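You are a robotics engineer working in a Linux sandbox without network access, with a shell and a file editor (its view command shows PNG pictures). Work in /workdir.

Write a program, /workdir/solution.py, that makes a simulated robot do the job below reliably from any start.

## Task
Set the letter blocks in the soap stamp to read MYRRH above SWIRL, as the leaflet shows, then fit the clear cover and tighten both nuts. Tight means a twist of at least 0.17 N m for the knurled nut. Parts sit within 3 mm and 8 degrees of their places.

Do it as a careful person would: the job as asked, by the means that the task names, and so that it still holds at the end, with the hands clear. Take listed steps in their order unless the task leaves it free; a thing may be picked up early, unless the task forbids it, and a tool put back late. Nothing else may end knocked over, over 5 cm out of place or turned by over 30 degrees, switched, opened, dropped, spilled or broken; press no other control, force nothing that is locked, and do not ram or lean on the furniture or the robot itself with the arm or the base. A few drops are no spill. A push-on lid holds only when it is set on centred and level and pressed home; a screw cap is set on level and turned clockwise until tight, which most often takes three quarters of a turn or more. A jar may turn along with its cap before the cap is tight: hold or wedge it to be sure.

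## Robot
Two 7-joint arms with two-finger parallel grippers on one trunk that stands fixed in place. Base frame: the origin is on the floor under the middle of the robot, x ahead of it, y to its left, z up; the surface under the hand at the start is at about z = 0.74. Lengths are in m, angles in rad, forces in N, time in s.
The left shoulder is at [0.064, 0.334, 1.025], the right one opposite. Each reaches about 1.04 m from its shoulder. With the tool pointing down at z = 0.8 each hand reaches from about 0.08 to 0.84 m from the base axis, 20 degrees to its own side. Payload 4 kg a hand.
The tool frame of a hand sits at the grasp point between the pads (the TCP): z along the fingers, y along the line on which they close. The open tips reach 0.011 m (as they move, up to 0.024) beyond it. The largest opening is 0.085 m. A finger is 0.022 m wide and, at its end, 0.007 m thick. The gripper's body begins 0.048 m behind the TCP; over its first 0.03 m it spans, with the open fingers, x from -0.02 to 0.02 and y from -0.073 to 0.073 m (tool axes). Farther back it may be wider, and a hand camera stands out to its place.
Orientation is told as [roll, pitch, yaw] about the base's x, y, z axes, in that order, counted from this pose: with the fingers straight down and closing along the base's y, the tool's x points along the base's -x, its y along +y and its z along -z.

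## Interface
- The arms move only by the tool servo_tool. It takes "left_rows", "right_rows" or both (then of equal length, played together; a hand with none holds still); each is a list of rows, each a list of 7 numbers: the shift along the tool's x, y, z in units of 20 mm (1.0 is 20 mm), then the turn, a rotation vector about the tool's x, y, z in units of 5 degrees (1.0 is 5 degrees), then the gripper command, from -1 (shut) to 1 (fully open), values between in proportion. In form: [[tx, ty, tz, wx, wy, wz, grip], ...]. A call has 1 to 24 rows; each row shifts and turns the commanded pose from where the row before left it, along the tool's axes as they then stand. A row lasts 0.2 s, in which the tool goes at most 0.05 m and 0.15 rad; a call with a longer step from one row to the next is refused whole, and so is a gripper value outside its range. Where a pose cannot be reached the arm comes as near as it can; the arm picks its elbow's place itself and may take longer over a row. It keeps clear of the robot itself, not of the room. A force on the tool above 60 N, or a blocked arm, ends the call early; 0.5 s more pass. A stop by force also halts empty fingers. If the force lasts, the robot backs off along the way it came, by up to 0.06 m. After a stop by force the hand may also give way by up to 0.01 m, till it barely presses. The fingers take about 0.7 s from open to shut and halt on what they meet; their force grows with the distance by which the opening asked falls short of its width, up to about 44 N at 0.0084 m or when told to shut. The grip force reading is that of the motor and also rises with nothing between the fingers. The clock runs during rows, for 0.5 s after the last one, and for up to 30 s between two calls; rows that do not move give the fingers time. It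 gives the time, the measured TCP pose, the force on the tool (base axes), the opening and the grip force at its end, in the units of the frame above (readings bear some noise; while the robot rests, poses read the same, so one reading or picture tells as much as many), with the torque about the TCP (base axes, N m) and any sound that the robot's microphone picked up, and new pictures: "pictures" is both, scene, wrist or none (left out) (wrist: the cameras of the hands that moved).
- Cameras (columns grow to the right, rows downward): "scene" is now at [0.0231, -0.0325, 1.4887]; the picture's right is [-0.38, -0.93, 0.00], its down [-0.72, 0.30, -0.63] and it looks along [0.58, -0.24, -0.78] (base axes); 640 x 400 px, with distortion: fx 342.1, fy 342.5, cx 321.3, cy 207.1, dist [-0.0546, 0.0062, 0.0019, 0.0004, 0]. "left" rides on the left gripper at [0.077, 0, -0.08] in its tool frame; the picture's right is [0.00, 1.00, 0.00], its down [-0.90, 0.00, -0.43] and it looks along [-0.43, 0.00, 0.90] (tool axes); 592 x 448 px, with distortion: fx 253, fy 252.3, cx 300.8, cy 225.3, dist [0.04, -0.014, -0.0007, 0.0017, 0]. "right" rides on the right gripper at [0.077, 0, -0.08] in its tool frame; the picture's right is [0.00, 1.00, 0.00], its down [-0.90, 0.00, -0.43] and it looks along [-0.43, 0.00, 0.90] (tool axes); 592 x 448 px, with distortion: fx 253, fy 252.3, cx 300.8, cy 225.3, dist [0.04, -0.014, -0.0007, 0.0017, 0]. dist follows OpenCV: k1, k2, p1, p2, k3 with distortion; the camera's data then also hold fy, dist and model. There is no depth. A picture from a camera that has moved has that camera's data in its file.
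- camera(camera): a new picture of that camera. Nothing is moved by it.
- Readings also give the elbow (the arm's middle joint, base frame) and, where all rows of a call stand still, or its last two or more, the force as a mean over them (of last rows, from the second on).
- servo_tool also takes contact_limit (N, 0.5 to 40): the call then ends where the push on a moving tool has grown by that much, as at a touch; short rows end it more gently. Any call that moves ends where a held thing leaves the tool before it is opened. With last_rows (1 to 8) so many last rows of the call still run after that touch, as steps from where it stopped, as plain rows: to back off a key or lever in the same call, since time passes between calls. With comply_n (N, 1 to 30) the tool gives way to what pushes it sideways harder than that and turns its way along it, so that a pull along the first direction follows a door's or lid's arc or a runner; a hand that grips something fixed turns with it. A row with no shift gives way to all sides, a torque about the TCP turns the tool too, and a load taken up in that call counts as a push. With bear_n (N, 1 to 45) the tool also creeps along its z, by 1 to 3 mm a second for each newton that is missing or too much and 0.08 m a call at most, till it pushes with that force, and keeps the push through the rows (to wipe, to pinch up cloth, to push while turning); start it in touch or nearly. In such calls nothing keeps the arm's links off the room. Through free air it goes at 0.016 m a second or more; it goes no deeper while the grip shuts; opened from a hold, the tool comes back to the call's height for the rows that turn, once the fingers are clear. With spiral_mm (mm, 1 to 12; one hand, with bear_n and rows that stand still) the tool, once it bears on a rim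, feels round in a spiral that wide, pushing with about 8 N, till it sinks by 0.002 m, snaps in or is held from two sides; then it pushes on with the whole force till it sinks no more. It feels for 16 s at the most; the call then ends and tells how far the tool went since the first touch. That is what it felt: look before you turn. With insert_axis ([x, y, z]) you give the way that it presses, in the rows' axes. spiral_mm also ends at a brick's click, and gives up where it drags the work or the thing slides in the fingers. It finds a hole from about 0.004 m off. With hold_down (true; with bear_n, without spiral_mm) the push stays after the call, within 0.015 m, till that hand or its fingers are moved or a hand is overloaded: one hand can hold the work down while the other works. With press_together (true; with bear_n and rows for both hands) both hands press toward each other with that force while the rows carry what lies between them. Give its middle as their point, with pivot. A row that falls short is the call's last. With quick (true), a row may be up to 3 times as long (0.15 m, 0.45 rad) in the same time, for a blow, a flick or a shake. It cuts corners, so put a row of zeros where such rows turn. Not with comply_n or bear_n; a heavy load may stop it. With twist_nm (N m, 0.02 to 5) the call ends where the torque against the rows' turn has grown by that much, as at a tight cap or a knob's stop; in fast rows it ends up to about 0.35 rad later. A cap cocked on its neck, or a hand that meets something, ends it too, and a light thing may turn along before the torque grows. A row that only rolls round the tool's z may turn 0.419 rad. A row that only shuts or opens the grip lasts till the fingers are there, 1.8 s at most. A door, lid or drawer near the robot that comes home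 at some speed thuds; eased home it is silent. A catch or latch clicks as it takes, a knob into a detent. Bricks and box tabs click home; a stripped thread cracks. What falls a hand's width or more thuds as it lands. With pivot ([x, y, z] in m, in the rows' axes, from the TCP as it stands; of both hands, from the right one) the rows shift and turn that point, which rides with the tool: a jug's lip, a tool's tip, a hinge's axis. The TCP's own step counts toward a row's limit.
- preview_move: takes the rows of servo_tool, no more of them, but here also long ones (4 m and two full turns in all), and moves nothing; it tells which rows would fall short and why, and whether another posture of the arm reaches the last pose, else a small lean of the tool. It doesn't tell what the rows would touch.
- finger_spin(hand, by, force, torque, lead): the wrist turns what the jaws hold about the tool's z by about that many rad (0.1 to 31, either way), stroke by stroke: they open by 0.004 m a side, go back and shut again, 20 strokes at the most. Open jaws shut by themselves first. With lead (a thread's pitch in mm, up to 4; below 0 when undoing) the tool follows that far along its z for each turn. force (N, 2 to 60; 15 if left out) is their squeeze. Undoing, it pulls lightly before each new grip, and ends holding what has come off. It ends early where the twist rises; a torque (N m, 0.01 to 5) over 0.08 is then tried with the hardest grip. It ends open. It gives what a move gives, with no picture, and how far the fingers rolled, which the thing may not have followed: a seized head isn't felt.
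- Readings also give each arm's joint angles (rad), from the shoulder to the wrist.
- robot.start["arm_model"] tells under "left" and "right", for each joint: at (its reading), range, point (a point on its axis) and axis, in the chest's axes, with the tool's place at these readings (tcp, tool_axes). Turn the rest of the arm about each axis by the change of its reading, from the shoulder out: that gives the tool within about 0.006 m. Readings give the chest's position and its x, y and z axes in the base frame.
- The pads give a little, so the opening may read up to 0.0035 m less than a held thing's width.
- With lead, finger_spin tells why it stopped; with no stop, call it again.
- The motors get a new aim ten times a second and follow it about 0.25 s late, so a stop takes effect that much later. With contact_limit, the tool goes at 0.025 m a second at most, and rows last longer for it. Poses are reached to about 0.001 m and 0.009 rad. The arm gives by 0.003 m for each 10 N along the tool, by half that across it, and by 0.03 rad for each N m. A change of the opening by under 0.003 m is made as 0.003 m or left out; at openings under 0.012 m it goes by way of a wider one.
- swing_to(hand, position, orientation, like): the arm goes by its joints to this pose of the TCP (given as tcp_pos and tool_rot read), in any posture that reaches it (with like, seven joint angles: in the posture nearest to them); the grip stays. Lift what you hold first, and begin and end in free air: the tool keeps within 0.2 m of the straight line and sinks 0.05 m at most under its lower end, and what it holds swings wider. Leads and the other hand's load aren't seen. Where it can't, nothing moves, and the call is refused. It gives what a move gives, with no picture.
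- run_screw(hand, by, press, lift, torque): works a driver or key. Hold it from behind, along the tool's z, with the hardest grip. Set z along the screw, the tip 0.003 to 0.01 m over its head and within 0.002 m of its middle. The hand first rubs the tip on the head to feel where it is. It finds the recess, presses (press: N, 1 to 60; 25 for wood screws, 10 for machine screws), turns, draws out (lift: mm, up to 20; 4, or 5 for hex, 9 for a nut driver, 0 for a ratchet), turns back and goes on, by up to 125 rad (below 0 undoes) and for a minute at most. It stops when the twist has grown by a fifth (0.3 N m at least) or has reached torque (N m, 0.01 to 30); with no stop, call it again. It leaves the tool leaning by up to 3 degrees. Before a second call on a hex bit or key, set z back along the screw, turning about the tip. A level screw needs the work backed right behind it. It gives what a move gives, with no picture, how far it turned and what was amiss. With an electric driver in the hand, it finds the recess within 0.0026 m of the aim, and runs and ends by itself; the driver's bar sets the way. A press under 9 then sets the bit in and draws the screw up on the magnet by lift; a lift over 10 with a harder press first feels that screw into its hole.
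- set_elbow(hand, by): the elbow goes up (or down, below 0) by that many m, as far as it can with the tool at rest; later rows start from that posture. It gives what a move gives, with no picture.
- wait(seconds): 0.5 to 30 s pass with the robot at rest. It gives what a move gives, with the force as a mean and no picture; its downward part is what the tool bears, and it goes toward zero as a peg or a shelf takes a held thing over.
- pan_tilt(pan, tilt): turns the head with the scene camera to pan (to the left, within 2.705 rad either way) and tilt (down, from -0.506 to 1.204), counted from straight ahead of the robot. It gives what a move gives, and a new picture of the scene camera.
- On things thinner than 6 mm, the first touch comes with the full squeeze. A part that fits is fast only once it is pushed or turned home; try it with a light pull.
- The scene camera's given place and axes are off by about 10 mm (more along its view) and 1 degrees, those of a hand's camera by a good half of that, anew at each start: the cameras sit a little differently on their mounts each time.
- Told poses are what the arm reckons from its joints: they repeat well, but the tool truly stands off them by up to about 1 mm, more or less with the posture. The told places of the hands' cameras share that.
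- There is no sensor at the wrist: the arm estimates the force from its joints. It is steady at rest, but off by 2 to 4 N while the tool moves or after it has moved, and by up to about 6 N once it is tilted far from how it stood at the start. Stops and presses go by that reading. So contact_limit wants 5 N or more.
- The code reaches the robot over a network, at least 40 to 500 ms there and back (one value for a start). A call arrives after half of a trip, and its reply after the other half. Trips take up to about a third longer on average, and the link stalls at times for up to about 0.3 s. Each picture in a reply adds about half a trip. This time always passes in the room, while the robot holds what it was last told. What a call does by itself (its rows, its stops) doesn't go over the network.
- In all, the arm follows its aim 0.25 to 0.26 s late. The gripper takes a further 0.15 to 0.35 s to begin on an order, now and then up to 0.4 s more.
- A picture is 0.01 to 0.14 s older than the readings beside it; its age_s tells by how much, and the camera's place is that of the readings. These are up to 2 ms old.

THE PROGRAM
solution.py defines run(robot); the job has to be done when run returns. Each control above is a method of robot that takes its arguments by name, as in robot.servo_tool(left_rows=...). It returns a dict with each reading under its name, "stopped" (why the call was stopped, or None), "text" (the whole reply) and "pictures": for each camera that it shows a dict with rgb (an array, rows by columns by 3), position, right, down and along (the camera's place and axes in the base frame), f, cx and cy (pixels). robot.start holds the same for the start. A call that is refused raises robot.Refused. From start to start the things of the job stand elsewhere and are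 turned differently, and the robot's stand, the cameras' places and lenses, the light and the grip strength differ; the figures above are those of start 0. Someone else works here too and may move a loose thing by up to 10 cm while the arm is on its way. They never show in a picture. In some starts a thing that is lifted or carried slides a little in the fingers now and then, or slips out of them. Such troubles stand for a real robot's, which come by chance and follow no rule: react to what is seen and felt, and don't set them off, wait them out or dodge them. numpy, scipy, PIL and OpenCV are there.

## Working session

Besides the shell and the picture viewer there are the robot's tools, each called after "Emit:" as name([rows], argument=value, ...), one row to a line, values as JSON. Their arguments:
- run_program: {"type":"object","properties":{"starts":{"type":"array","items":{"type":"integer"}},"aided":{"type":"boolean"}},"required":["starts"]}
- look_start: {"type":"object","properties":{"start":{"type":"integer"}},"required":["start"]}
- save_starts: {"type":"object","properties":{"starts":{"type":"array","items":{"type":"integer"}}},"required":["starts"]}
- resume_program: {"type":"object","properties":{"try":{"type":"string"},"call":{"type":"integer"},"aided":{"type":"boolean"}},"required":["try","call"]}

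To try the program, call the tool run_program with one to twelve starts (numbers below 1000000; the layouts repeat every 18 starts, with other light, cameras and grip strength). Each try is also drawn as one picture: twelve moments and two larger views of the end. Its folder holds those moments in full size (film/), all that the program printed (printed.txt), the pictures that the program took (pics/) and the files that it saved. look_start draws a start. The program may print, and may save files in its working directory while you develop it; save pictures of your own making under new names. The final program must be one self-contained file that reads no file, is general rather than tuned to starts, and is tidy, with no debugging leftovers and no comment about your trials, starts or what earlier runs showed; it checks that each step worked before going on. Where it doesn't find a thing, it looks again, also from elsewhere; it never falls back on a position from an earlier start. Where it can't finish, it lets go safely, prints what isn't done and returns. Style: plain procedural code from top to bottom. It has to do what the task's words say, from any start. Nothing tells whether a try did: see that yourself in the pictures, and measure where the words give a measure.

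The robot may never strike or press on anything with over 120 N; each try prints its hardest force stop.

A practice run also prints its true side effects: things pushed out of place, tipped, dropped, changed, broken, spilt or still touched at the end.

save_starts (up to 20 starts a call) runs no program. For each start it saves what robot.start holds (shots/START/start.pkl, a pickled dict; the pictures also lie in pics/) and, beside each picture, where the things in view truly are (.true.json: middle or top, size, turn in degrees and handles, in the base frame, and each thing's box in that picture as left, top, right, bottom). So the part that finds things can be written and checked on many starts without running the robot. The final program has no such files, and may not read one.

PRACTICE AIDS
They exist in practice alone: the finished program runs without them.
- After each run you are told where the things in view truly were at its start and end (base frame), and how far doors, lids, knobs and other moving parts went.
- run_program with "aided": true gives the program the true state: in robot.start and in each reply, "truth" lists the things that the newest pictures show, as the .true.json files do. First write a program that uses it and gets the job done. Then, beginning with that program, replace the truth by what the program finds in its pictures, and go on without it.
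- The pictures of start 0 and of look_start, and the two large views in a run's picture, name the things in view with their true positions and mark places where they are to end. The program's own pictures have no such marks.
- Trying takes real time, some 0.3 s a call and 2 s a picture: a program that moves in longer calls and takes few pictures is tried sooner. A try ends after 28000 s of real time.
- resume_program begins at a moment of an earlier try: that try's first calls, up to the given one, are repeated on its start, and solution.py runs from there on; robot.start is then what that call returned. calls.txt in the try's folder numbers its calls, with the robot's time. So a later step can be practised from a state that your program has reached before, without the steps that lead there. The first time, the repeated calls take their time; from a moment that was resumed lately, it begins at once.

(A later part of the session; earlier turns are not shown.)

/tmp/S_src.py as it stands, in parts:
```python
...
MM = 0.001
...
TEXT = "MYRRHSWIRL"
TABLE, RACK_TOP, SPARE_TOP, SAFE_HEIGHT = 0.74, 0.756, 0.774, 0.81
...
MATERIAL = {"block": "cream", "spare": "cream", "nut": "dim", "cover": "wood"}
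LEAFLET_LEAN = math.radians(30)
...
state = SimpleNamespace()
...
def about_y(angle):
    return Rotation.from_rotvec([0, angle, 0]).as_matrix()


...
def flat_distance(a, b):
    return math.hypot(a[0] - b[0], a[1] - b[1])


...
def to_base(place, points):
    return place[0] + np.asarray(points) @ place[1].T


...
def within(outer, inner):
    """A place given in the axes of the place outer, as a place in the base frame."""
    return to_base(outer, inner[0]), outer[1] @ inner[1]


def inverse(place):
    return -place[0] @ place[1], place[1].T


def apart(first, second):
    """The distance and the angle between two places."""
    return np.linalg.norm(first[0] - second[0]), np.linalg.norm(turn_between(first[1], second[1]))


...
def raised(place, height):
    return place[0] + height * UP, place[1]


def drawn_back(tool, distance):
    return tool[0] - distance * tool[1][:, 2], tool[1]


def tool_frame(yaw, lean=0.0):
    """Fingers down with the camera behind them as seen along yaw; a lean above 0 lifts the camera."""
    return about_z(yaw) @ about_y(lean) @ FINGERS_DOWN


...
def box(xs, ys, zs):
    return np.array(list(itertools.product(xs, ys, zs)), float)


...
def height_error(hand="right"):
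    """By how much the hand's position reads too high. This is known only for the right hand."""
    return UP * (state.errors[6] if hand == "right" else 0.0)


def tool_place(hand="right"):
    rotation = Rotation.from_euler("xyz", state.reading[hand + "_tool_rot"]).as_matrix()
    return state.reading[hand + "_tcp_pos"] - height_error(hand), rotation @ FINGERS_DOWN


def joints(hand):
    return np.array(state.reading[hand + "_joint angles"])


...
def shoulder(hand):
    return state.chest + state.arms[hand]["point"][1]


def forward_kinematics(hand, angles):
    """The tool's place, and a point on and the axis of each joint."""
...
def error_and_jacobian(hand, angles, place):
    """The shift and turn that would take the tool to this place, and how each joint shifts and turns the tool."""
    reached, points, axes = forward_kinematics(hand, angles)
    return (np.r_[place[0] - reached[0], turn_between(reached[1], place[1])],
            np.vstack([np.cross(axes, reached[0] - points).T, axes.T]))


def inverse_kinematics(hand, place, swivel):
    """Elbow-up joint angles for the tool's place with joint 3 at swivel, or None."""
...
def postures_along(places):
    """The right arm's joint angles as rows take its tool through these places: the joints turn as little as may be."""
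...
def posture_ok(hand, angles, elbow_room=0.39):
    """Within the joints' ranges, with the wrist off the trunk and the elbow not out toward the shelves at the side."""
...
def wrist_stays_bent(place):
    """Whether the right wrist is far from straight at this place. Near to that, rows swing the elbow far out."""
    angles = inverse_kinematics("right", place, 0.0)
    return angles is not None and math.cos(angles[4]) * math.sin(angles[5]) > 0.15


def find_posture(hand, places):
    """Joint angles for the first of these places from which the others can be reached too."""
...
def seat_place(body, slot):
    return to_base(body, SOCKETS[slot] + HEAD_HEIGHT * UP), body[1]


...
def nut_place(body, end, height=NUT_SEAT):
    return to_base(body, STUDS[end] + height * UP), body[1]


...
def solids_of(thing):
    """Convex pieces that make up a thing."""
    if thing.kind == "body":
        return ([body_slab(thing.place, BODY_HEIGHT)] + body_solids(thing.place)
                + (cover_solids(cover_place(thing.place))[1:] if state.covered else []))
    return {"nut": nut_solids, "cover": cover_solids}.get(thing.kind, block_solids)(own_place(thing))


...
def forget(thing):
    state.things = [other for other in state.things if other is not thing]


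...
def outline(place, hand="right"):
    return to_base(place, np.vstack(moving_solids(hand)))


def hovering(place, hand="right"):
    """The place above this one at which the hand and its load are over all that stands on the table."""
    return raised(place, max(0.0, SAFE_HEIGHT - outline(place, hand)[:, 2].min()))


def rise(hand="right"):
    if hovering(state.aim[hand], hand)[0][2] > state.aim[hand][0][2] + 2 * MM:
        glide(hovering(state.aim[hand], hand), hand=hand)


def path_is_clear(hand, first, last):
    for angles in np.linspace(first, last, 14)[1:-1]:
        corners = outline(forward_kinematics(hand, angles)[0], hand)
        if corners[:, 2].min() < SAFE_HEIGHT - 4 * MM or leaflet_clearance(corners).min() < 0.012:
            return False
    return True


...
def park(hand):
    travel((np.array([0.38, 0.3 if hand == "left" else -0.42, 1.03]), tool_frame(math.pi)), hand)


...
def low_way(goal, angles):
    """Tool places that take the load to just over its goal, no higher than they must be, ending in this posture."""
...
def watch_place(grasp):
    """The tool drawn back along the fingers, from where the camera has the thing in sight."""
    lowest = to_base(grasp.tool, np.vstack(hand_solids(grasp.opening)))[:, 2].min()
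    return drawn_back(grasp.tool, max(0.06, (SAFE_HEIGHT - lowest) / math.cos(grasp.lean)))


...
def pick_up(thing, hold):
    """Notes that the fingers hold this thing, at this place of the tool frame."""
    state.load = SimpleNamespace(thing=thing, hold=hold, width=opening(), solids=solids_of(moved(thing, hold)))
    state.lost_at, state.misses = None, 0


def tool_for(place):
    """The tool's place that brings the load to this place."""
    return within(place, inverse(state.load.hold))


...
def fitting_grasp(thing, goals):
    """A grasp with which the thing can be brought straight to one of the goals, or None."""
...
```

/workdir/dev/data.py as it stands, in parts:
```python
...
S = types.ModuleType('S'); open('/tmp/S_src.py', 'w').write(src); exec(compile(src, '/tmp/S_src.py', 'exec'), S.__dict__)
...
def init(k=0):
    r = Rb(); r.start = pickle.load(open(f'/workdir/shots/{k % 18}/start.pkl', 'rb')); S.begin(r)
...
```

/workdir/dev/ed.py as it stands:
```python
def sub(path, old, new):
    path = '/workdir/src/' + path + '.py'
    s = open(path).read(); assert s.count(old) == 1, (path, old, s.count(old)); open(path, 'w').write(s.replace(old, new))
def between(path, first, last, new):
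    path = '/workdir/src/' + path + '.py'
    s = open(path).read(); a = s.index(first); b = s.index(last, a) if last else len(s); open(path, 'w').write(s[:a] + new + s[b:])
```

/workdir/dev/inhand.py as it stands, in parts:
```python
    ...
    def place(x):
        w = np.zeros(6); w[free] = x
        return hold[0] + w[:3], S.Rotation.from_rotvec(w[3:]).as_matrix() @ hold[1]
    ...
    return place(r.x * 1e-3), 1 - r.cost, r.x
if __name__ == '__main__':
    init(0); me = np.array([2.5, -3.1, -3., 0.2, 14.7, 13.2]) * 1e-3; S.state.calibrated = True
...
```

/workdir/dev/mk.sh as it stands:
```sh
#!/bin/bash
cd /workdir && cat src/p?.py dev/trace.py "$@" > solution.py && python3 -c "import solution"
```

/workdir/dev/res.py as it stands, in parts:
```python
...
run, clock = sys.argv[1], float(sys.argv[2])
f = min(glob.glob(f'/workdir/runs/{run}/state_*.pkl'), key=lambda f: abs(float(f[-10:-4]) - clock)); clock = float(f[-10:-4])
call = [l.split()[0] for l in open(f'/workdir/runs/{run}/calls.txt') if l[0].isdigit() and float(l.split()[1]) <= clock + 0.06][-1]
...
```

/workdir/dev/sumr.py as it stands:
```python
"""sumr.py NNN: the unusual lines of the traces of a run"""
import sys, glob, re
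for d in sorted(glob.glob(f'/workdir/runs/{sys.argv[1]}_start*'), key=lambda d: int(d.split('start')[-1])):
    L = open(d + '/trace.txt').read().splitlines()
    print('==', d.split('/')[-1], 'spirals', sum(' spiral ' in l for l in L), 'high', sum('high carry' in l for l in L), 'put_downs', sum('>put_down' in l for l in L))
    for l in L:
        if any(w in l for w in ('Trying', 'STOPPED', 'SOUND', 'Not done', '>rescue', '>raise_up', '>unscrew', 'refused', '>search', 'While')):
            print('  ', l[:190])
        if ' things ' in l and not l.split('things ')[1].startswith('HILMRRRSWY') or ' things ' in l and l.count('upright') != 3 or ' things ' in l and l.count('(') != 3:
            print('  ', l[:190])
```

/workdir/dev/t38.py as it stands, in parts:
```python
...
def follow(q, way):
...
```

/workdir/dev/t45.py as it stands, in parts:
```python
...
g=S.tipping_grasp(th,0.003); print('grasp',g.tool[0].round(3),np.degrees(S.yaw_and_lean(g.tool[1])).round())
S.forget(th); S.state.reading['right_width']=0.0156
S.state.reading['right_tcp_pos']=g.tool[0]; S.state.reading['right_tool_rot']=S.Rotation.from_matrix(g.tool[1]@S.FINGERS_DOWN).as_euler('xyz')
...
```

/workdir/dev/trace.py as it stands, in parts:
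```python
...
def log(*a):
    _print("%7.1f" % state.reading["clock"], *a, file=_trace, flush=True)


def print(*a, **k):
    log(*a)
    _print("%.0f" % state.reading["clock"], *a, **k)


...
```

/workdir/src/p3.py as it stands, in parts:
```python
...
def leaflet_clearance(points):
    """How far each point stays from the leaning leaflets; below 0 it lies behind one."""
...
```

View /tmp/v.png

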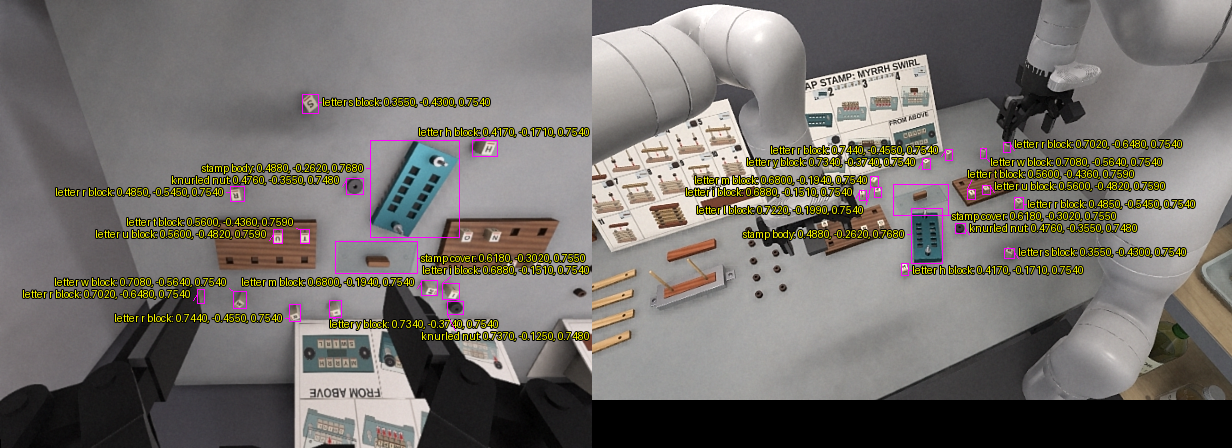

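```bash
cd /workdir/dev; cat > /tmp/e.py <<'E'
from ed import sub, between
between('p6', 'def path_is_clear(', 'def park(', '''def swept(hand, first, last):
    """Where the corners of the hand and its load pass on a swing from one posture to another."""
    return np.vstack([outline(forward_kinematics(hand, angles)[0], hand)
                      for angles in np.linspace(first, last, 14)[1:-1]])


def dips(hand, angles):
    """Whether a swing to this posture would take the hand or its load down among the things on the table."""
    return swept(hand, joints(hand), angles)[:, 2].min() < SAFE_HEIGHT - 4 * MM


def travel(place, hand="right", then=()):
    """Takes the tool over the table to a place, in a posture that also suits the places that follow.

    Where the direct swing is not clear, it goes by way of a place high over the table.
    """
    angles = find_posture(hand, [place, *then])
    if angles is None or leaflet_clearance(outline(place, hand)).min() < 5 * MM:
        return False
    rise(hand)
    if dips(hand, angles) or leaflet_clearance(swept(hand, joints(hand), angles)).min() < 0.012:
        detour = find_posture(hand, [(np.array([0.5, shoulder(hand)[1], 0.96]), tool_frame(math.pi))])
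        detour[6] = (joints(hand)[6] + angles[6]) / 2
        for _ in range(4):
            if dips(hand, detour):
                glide(raised(state.aim[hand], 0.03), hand=hand)
        swing(hand, forward_kinematics(hand, detour)[0], detour)
    for height in (0.03, 0.06, 0.09, 0.12) if dips(hand, angles) else ():
        above = inverse_kinematics(hand, raised(place, height), angles[2])
        if posture_ok(hand, above) and not dips(hand, above):
            return swing(hand, raised(place, height), above) and glide(place, hand=hand)
    return swing(hand, place, angles)


''')
sub('p4', '''    return [block for block in blocks if block.score > 0.81]''', '''    return [block for block in blocks if block.score > (0.88 if block.rest == "top" else 0.81)]''')
sub('p7', '''    end = max((end for end in (0, 1) if end not in state.nutted), key=lambda end: -nut_place(state.body, end)[0][1])
''', '''    end = len(state.nutted)
''')
sub('p6', '''    """The solids of the known things that are of much the same colour as parts of this kind."""
    solids = [solid for thing in state.things if MATERIAL[thing.kind] == MATERIAL[kind] for solid in solids_of(thing)]
''', '''    """The solids of the leaflets, and of the known things that are of much the same colour as parts of this kind."""
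    solids = [to_base(foot, box((0,), (-half, half), (0, 0.1)) @ about_y(LEAFLET_LEAN).T) for foot, half in state.leaflets]
    solids += [solid for thing in state.things if MATERIAL[thing.kind] == MATERIAL[kind] for solid in solids_of(thing)]
''')
E
PYTHONPATH=. python3 /tmp/e.py; cat >> trace.py <<'E'


_swing = swing


def swing(hand, place, angles):
    c = swept(hand, joints(hand), angles)
    low, near = c[:, 2].min(), leaflet_clearance(c).min()
    if low < SAFE_HEIGHT - 0.006 or near < 0.008:
        log("SWING low %.3f leaflet %.3f" % (low, near), hand, tool_place(hand)[0].round(3), place[0].round(3), _sys._getframe(2).f_code.co_name)
    return _swing(hand, place, angles)


_travel = travel


def travel(place, hand="right", then=()):
    n = len(_glides)
    ok = _travel(place, hand, then)
    if len(_glides) > n + 1:
        log("travel with glides", _glides[n:], ok)
    return ok


_glides = []
_glide2 = glide


def glide(*places, hand="right", **k):
    _glides.append((_sys._getframe(1).f_code.co_name, round(float(places[-1][0][2] - state.aim[hand][0][2]), 3)))
    return _glide2(*places, hand=hand, **k)
E
sed -n 1,12p /workdir/runs/039_start22/calls.txt | cut -c1-260; grep -n "high carry" -B2 -A1 /workdir/runs/039_start18/trace.txt | cut -c1-150 | head -60
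```

```text
1 7.6 s swing_to
2 14.2 s swing_to
3 14.3 s camera
4 16.7 s swing_to
5 16.8 s camera
6 19.8 s swing_to
7 19.9 s camera
8 22.1 s swing_to
9 22.1 s camera
10 24.4 s swing_to
11 24.4 s camera
12 26.6 s swing_to
12-   70.0 >take block M upright [ 0.6803 -0.196   0.7685] 168 s0.92 turn 3.14 lean 0.00 room 0.013
13-   82.9 nut [ 0.7354 -0.1253  0.756 ] upright 0 [1.1, 0.76, 0.87, 0.59]
14:   87.8 high carry
15-   92.1 refit 0.99 293 [0.0003 0.0015]
--
28-  140.9 >set_block R
29-  140.9 >take block R upright [ 0.4852 -0.5467  0.7685] -83 s0.93 turn 3.14 lean 0.00 room 0.038
30:  151.7 high carry
31-  164.3 refit 0.99 232 [0.0002 0.0027]
--
44-  212.9 >set_block H
45-  212.9 >take block H upright [ 0.416  -0.1723  0.7685] -95 s0.92 turn 3.14 lean 0.00 room 0.016
46:  223.4 high carry
47-  238.6 refit 1.0 153 [0.0011 0.0008]
--
62-  293.5 >set_block W
63-  293.5 >take block W upright [ 0.7091 -0.5652  0.7685] 44 s0.91 turn 3.14 lean 0.00 room 0.049
64:  305.3 high carry
65-  312.2 refit 1.0 178 [0.0002 0.0026]
--
79-  348.5 >set_block R
80-  348.5 >take block R upright [ 0.7021 -0.6484  0.7685] 122 s0.94 turn 0.00 lean 0.00 room 0.064
81:  359.6 high carry
82-  365.9 refit 1.0 130 [0.0001 0.0009]
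```

```bash
cd /workdir/dev; cat res.py | head -30; cat > t50.py <<'E'
from data import *
import zlib, collections
from scipy.spatial.transform import Rotation
def load_state(f):
    d=pickle.loads(zlib.decompress(open(f,'rb').read()))
    for k,v in d.items(): setattr(S.state,k,v)
def put(hand,place,q):
    st=S.state; st.reading=dict(st.reading)
    st.reading[hand+'_joint angles']=list(q); st.reading[hand+'_tcp_pos']=place[0]+S.height_error(hand)
    st.reading[hand+'_tool_rot']=Rotation.from_matrix(place[1]@S.FINGERS_DOWN).as_euler('xyz'); st.aim[hand]=place
def why(q,room=0.41):
    lim=S.state.arms['right']['range']; m=np.array([0.1,0.1,0.1,0.06,0.15,0.1,0.15]); out=[]
    for j in range(7):
        if q[j]<lim[j,0]+m[j] or q[j]>lim[j,1]-m[j]: out.append('j%d'%(j+1))
    e,w=S.forward_kinematics('right',q)[1][[3,5]]
    if abs(e[1])>=room+1.5*max(0,e[0]-0.3): out.append('elbow')
    if abs(q[5])<=0.15: out.append('straight')
    if S.flat_distance(w,S.state.chest)<=0.29: out.append('trunk')
    return out
if __name__=='__main__':
  for run in sorted(glob.glob('/workdir/runs/039_*')):
    init(int(run.split('start')[1]))
    for f in sorted(glob.glob(run+'/state_*.pkl')):
        load_state(f); st=S.state
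        slot=len(st.filled)
        if slot>=10 or st.lost_at is not None: continue
        parts=[t for t in st.things if (t.kind,t.letter,t.rest)==('block',S.TEXT[slot],'upright')]
        if not parts: continue
        thing=min(parts,key=lambda t:S.flat_distance(t.place[0],st.body[0])); goal=S.seat_place(st.body,slot)
        g=S.fitting_grasp(thing,[goal])
        if g is None: print(run[-7:],slot,'no grasp'); continue
        q0=S.find_posture('right',[S.watch_place(g),g.tool,S.raised(g.tool,0.07)])
        put('right',S.watch_place(g),q0); q=list(S.postures_along([S.drawn_back(g.tool,d) for d in (0.045,0.03,0.015,0)]))[-1]
        put('right',g.tool,q); st.reading['right_width']=g.width; S.forget(thing); S.pick_up(thing,S.within(S.inverse(g.tool),thing.place))
        tool=S.tool_for(goal); ang=S.find_posture('right',[S.raised(tool,0.065),tool]); way=S.low_way(tool,ang)
        leaf=min(S.leaflet_clearance(S.outline(p)).min() for p in way)
        Q=list(S.postures_along(way)); bad=collections.Counter(w for x in Q for w in why(x))
        if leaf<=0.003 or bad: print(run[-7:],slot,S.TEXT[slot],thing.place[0].round(2),'leaf %.3f'%leaf,dict(bad),len(way),'q0',q.round(1),'end',Q[-1].round(1),'want',ang.round(1))
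E
python3 t50.py; python3 -c "
from data import *
init(0); print(S.state.arms['right']['range'])"
```

```text
"""res.py run clock [extra files]: builds solution.py to go on from a dumped state; prints the call number"""
import sys, glob, base64, subprocess
run, clock = sys.argv[1], float(sys.argv[2])
f = min(glob.glob(f'/workdir/runs/{run}/state_*.pkl'), key=lambda f: abs(float(f[-10:-4]) - clock)); clock = float(f[-10:-4])
call = [l.split()[0] for l in open(f'/workdir/runs/{run}/calls.txt') if l[0].isdigit() and float(l.split()[1]) <= clock + 0.06][-1]
open('/tmp/resume.py', 'w').write('''

import base64 as _b64
def begin(robot):
    vars(state).update({"misses": 0, "looks_left": 160, **_pickle.loads(_zlib.decompress(_b64.b64decode(%r)))})
    state.robot = robot
def get_to_know_the_table(): pass
_park = park
def park(hand):
    globals()["park"] = _park
''' % base64.b64encode(open(f, 'rb').read()).decode())
subprocess.run(['/workdir/dev/mk.sh', '/tmp/resume.py'] + sys.argv[3:]); print(run, clock, 'call', call)
start18 0 M [ 0.68 -0.2   0.77] leaf 0.088 {'j7': 4} 17 q0 [ 0.3  1.   0.3  1.1 -0.3  1.1  2.9] end [ 0.3  0.6  0.3  1.8 -0.3  0.7  3. ] want [ 0.1  0.6 -0.   1.8 -0.   0.8  2.7]
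start18 2 R [ 0.49 -0.55  0.77] leaf 0.236 {'elbow': 2} 44 q0 [-0.1  0.8  0.5  1.7 -0.5  0.8 -0.5] end [-0.3  0.7 -0.6  1.9  0.5  0.8  2.2] want [ 0.1  0.5  0.   1.9 -0.   0.8  2.7]
start18 4 H [ 0.42 -0.17  0.77] leaf 0.241 {'elbow': 4} 41 q0 [ 0.6  0.6  0.2  2.1 -0.3  0.5 -1.8] end [-0.5  0.8 -1.   2.   0.8  0.9  1.8] want [ 0.2  0.5  0.   2.  -0.   0.7  2.6]
start18 8 R [ 0.7  -0.65  0.77] leaf 0.104 {'elbow': 6} 59 q0 [-0.4  1.3  0.3  0.5 -0.3  1.4 -0.5] end [ 0.3  0.6  0.2  1.9 -0.2  0.7 -0.4] want [ 0.4  0.5  0.3  1.9 -0.2  0.8 -0.4]
start19 1 no grasp
start19 4 no grasp
start19 5 no grasp
start19 7 no grasp
start19 8 R [ 0.72 -0.56  0.77] leaf 0.102 {'elbow': 46} 65 q0 [-0.3  1.2  0.3  0.6 -0.3  1.3 -2.8] end [-0.5  0.8 -1.   2.   0.8  0.9  0.7] want [ 0.4  0.5  0.3  2.  -0.2  0.7  1.7]
start19 9 no grasp
start20 0 M [ 0.51 -0.27  0.77] leaf 0.209 {'elbow': 12} 34 q0 [ 0.3  0.7  0.3  1.8 -0.3  0.6 -1.7] end [-0.7  0.6 -0.8  2.1  0.7  0.7  1.3] want [ 0.1  0.4  0.3  2.1 -0.2  0.7  2.1]
start20 1 Y [ 0.54 -0.46  0.77] leaf 0.201 {'elbow': 4} 21 q0 [-0.1  0.8  0.3  1.7 -0.3  0.7 -2.8] end [-0.4  0.5 -0.3  2.1  0.2  0.6 -1.4] want [ 0.   0.4  0.3  2.1 -0.2  0.7 -1. ]
start20 3 R [ 0.51 -0.59  0.77] leaf 0.184 {'elbow': 17} 44 q0 [-0.2  0.9  0.6  1.6 -0.5  0.9 -1.7] end [-0.7  0.6 -0.7  2.   0.6  0.7  1.5] want [-0.1  0.5  0.3  2.  -0.2  0.7  2.2]
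start20 6 no grasp
start20 7 I [ 0.72 -0.42  0.77] leaf 0.047 {'elbow': 22} 38 q0 [-0.2  1.1 -0.3  0.8  0.3  1.2  2.8] end [-0.3  0.4 -0.   2.2  0.   0.5  2. ] want [-0.   0.4  0.3  2.1 -0.2  0.6  2.2]
start20 9 L [ 0.54 -0.37  0.77] leaf 0.202 {'elbow': 32} 51 q0 [ 0.2  0.8  0.5  1.7 -0.5  0.8 -2.7] end [-1.   0.7 -0.9  2.1  0.7  0.8  1.4] want [-0.1  0.4  0.3  2.1 -0.2  0.7  2.3]
start21 1 Y [ 0.68 -0.64  0.77] leaf 0.082 {'elbow': 13} 41 q0 [-0.4  1.2  0.3  0.7 -0.3  1.3 -2.6] end [-0.1  0.6 -0.1  1.8  0.1  0.7 -1.7] want [ 0.2  0.5  0.3  1.8 -0.2  0.8 -1.4]
start21 5 no grasp
start21 7 I [ 0.7  -0.09  0.77] leaf 0.053 {'elbow': 3} 48 q0 [ 0.5  1.2  0.3  0.8 -0.3  1.3 -1.2] end [-0.4  0.6 -0.5  2.   0.4  0.7  1.2] want [ 0.2  0.5  0.3  2.  -0.2  0.7  1.8]
start21 9 L [ 0.37 -0.15  0.77] leaf 0.265 {'elbow': 4} 29 q0 [ 0.7  0.6  0.2  2.1 -0.3  0.4 -1. ] end [-0.5  0.6 -0.5  1.9  0.4  0.7  1.3] want [ 0.1  0.5  0.3  1.9 -0.2  0.7  1.9]
start22 3 no grasp
start22 8 R [ 0.4  -0.73  0.77] leaf 0.201 {'elbow': 37} 51 q0 [-0.4  1.   0.8  1.6 -0.8  1.  -1.9] end [-0.5  0.7 -0.5  1.7  0.4  0.8  1.4] want [-0.   0.6  0.3  1.7 -0.2  0.9  2. ]
start23 4 H [ 0.73 -0.27  0.77] leaf 0.083 {'j7': 3} 20 q0 [ 0.2  1.1  0.3  0.9 -0.3  1.2 -2.8] end [ 0.1  0.8  0.5  1.5 -0.4  0.9 -3. ] want [ 0.1  0.7  0.6  1.5 -0.5  1.  -2.9]
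start23 5 S [ 0.57 -0.75  0.77] leaf 0.153 {'j7': 1} 43 q0 [-0.4  1.2  0.9  1.  -0.8  1.3 -2.8] end [ 0.2  1.   0.8  1.3 -0.7  1.2 -2.8] want [ 0.2  1.   0.9  1.2 -0.7  1.3 -2.8]
start23 6 no grasp
start25 7 I [ 0.41 -0.36  0.77] leaf 0.231 {'elbow': 19} 36 q0 [ 0.1  0.6  0.2  2.2 -0.3  0.4 -1.9] end [-0.7  0.8 -0.8  1.7  0.7  0.9  1.1] want [ 0.   0.6  0.3  1.7 -0.2  0.8  1.9]
start26 0 no grasp
start26 7 no grasp
start26 8 R [ 0.72 -0.52  0.77] leaf 0.077 {'elbow': 14} 53 q0 [-0.2  1.2  0.3  0.7 -0.3  1.3 -2.1] end [-0.3  0.9 -0.7  1.5  0.7  1.   0.9] want [ 0.3  0.7  0.3  1.5 -0.2  1.   1.6]
start28 0 no grasp
start28 3 no grasp
start28 9 no grasp
start29 0 no grasp
start29 1 no grasp
start29 8 no grasp
[[-3.05433  3.05433]
 [-2.19911  2.19911]
 [-3.05433  3.05433]
 [ 0.03491  2.53073]
 [-3.05433  3.05433]
 [-2.04204  2.04204]
 [-3.05433  3.05433]]
```

```bash
cd /workdir/dev; cat > t51.py <<'E'
from t50 import *
import itertools
def along(q,way):
    for place in way:
        for _ in range(2):
            e,J=S.error_and_jacobian('right',q,place); q=q+np.linalg.lstsq(J,e,rcond=None)[0]
        yield q
def good(q,way): return list(itertools.takewhile(lambda x:S.posture_ok('right',x,0.41),along(q,way)))
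for run in sorted(glob.glob('/workdir/runs/039_*')+glob.glob('/workdir/runs/037_*')):
    init(int(run.split('start')[1]))
    for f in sorted(glob.glob(run+'/state_*.pkl')):
        load_state(f); st=S.state
        if not hasattr(st,'misses'): st.misses=0
        slot=len(st.filled)
        if slot>=10 or st.lost_at is not None: continue
        parts=[t for t in st.things if (t.kind,t.letter,t.rest)==('block',S.TEXT[slot],'upright')]
        if not parts: continue
        thing=min(parts,key=lambda t:S.flat_distance(t.place[0],st.body[0])); goal=S.seat_place(st.body,slot)
        g=S.fitting_grasp(thing,[goal])
        if g is None: continue
        q0=S.find_posture('right',[S.watch_place(g),g.tool,S.raised(g.tool,0.07)])
        put('right',S.watch_place(g),q0); q=list(along(q0,[S.drawn_back(g.tool,d) for d in (0.045,0.03,0.015,0)]))[-1]
        put('right',g.tool,q); st.reading['right_width']=g.width; S.forget(thing); S.pick_up(thing,S.within(S.inverse(g.tool),thing.place))
        tool=S.tool_for(goal); ang=S.find_posture('right',[S.raised(tool,0.065),tool]); way=S.low_way(tool,ang)
        out=[]; ok=False
        for _ in range(10):
            n=max(1,len(good(q,way)))
            q=list(along(q,way[:n]))[-1]; here=way[n-1]; way=way[n:]
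            if not way: ok=True; break
            opts=[S.inverse_kinematics('right',here,q[2]+d) for d in (0.3,-0.3)]
            opts=[o for o in opts if S.posture_ok('right',o,0.41) and np.abs(o-q).max()<1.0]
            if not opts: break
            o=max(opts,key=lambda o:len(good(o,way)))
            mid=S.forward_kinematics('right',(o+q)/2)[0]
            out.append('%d:%+.1f(%.0f,%.0f,%.0f|%.1f)'%(n,o[2]-q[2],*((mid[0]-here[0])*1e3),np.abs(o-q).max())); q=o
        if out or not ok: print(run[-7:],slot,ok,*out)
E
python3 t51.py
```

```text
start11 6 True 27:+0.3(-3,1,-2|0.3)
start15 1 True 39:+0.3(-3,1,-3|0.3)
start17 9 True 35:+0.3(-3,0,-2|0.3)
start18 0 True 13:-0.3(-3,-1,-2|0.3)
start18 2 True 41:+0.3(-3,0,-2|0.3)
start18 4 True 37:+0.3(-4,0,-3|0.3) 3:+0.3(-3,0,-2|0.3)
start18 8 True 18:+0.3(-3,1,-2|0.3)
start19 8 True 19:+0.3(-3,1,-3|0.3) 11:+0.3(-3,1,-2|0.3)
start20 0 True 22:+0.3(-3,0,-2|0.3) 8:+0.3(-3,0,-2|0.3)
start20 1 True 17:+0.3(-3,0,-2|0.3)
start20 3 True 27:+0.3(-3,1,-2|0.3) 8:+0.3(-3,0,-2|0.3)
start20 7 False
start20 9 True 19:+0.3(-3,1,-2|0.3) 6:+0.3(-3,1,-2|0.3) 8:+0.3(-3,1,-2|0.3)
start21 1 True 10:+0.3(-3,1,-3|0.3)
start21 7 True 45:+0.3(-3,0,-2|0.3)
start21 9 True 25:+0.3(-2,0,-2|0.3)
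start22 8 True 14:+0.3(-4,1,-3|0.3)
start23 4 True 17:+0.3(-3,-1,-3|0.3)
start23 5 True 36:+0.3(-3,-2,-3|0.3)
start25 7 True 17:+0.3(-3,0,-2|0.3) 7:+0.3(-3,0,-2|0.3) 10:+0.3(-2,0,-2|0.3)
start26 8 True 22:+0.3(-3,1,-2|0.3)
```

```bash
cd /workdir/dev; cat > /tmp/e.py <<'E'
from ed import sub, between
between('p1', 'def postures_along(', 'def posture_ok(', '')
sub('p1', '''def wrist_stays_bent(place):''', '''def good_stretch(angles, way):
    """How many places of a way the right arm passes in a good posture, if rows take it there from these angles."""
    for count, place in enumerate(way):
        for _ in range(2):
            error, jacobian = error_and_jacobian("right", angles, place)
            angles = angles + np.linalg.lstsq(jacobian, error, rcond=None)[0]
        if not posture_ok("right", angles, 0.41):
            return count
    return len(way)


def wrist_stays_bent(place):''')
between('p6', 'def carry(goal):', '# ---------------------------------------------------------------- taking things', '''def follow(way):
    """Glides along a way, with halts to swing the elbow round where the posture would get bad. True if it got there."""
    for _ in range(6):
        count = max(1, good_stretch(joints("right"), way))
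        here = way[count - 1]
        glide(*way[:count], here, here, step=0.026)
        distance, angle = apart(tool_place(), here)
        way, now = way[count:], joints("right")
        log("carried", count, len(way), ((tool_place()[0] - here[0]) / MM).round(1), round(angle, 3), now.round(1))
        if distance > 2 * MM or angle > 0.03:
            return False
        if not way:
            return True
        postures = [inverse_kinematics("right", here, now[2] + swivel) for swivel in (0.3, -0.3)]
        postures = [q for q in postures if posture_ok("right", q, 0.41) and np.abs(q - now).max() < 1.0]
        if not postures or not swing("right", here, max(postures, key=lambda q: good_stretch(q, way))):
            return False
    return False


def carry(goal):
    """Takes the load to just over this place of the tool, low down so that it cannot fall far. True if it got there."""
    angles = find_posture("right", [raised(goal, 0.065), goal])
    if angles is None:
        return False
    way = low_way(goal, angles)
    if all(leaflet_clearance(outline(place)).min() > 3 * MM for place in way) and follow(way):
        return True
    log("high carry")
    return travel(hovering(goal), then=[goal])


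''')
E
PYTHONPATH=. python3 /tmp/e.py; python3 - <<'E'
s=open('/workdir/dev/trace.py').read()
s=s.replace('''    if low < SAFE_HEIGHT - 0.006 or near < 0.008:''','''    if (low < SAFE_HEIGHT - 0.006 or near < 0.008) and _sys._getframe(1).f_code.co_name != "follow":''')
open('/workdir/dev/trace.py','w').write(s)
s=open('/workdir/dev/sumr.py').read()
s=s.replace("'>search', 'While')","'>search', 'While', 'SWING', 'ELBOW', 'travel with')")
open('/workdir/dev/sumr.py','w').write(s)
E
./mk.sh; awk 'length>120 {print FILENAME": "FNR": "length}' ../src/p?.py
```

```text
../src/p4.py: 130: 162
../src/p6.py: 428: 123
../src/p7.py: 100: 145
```

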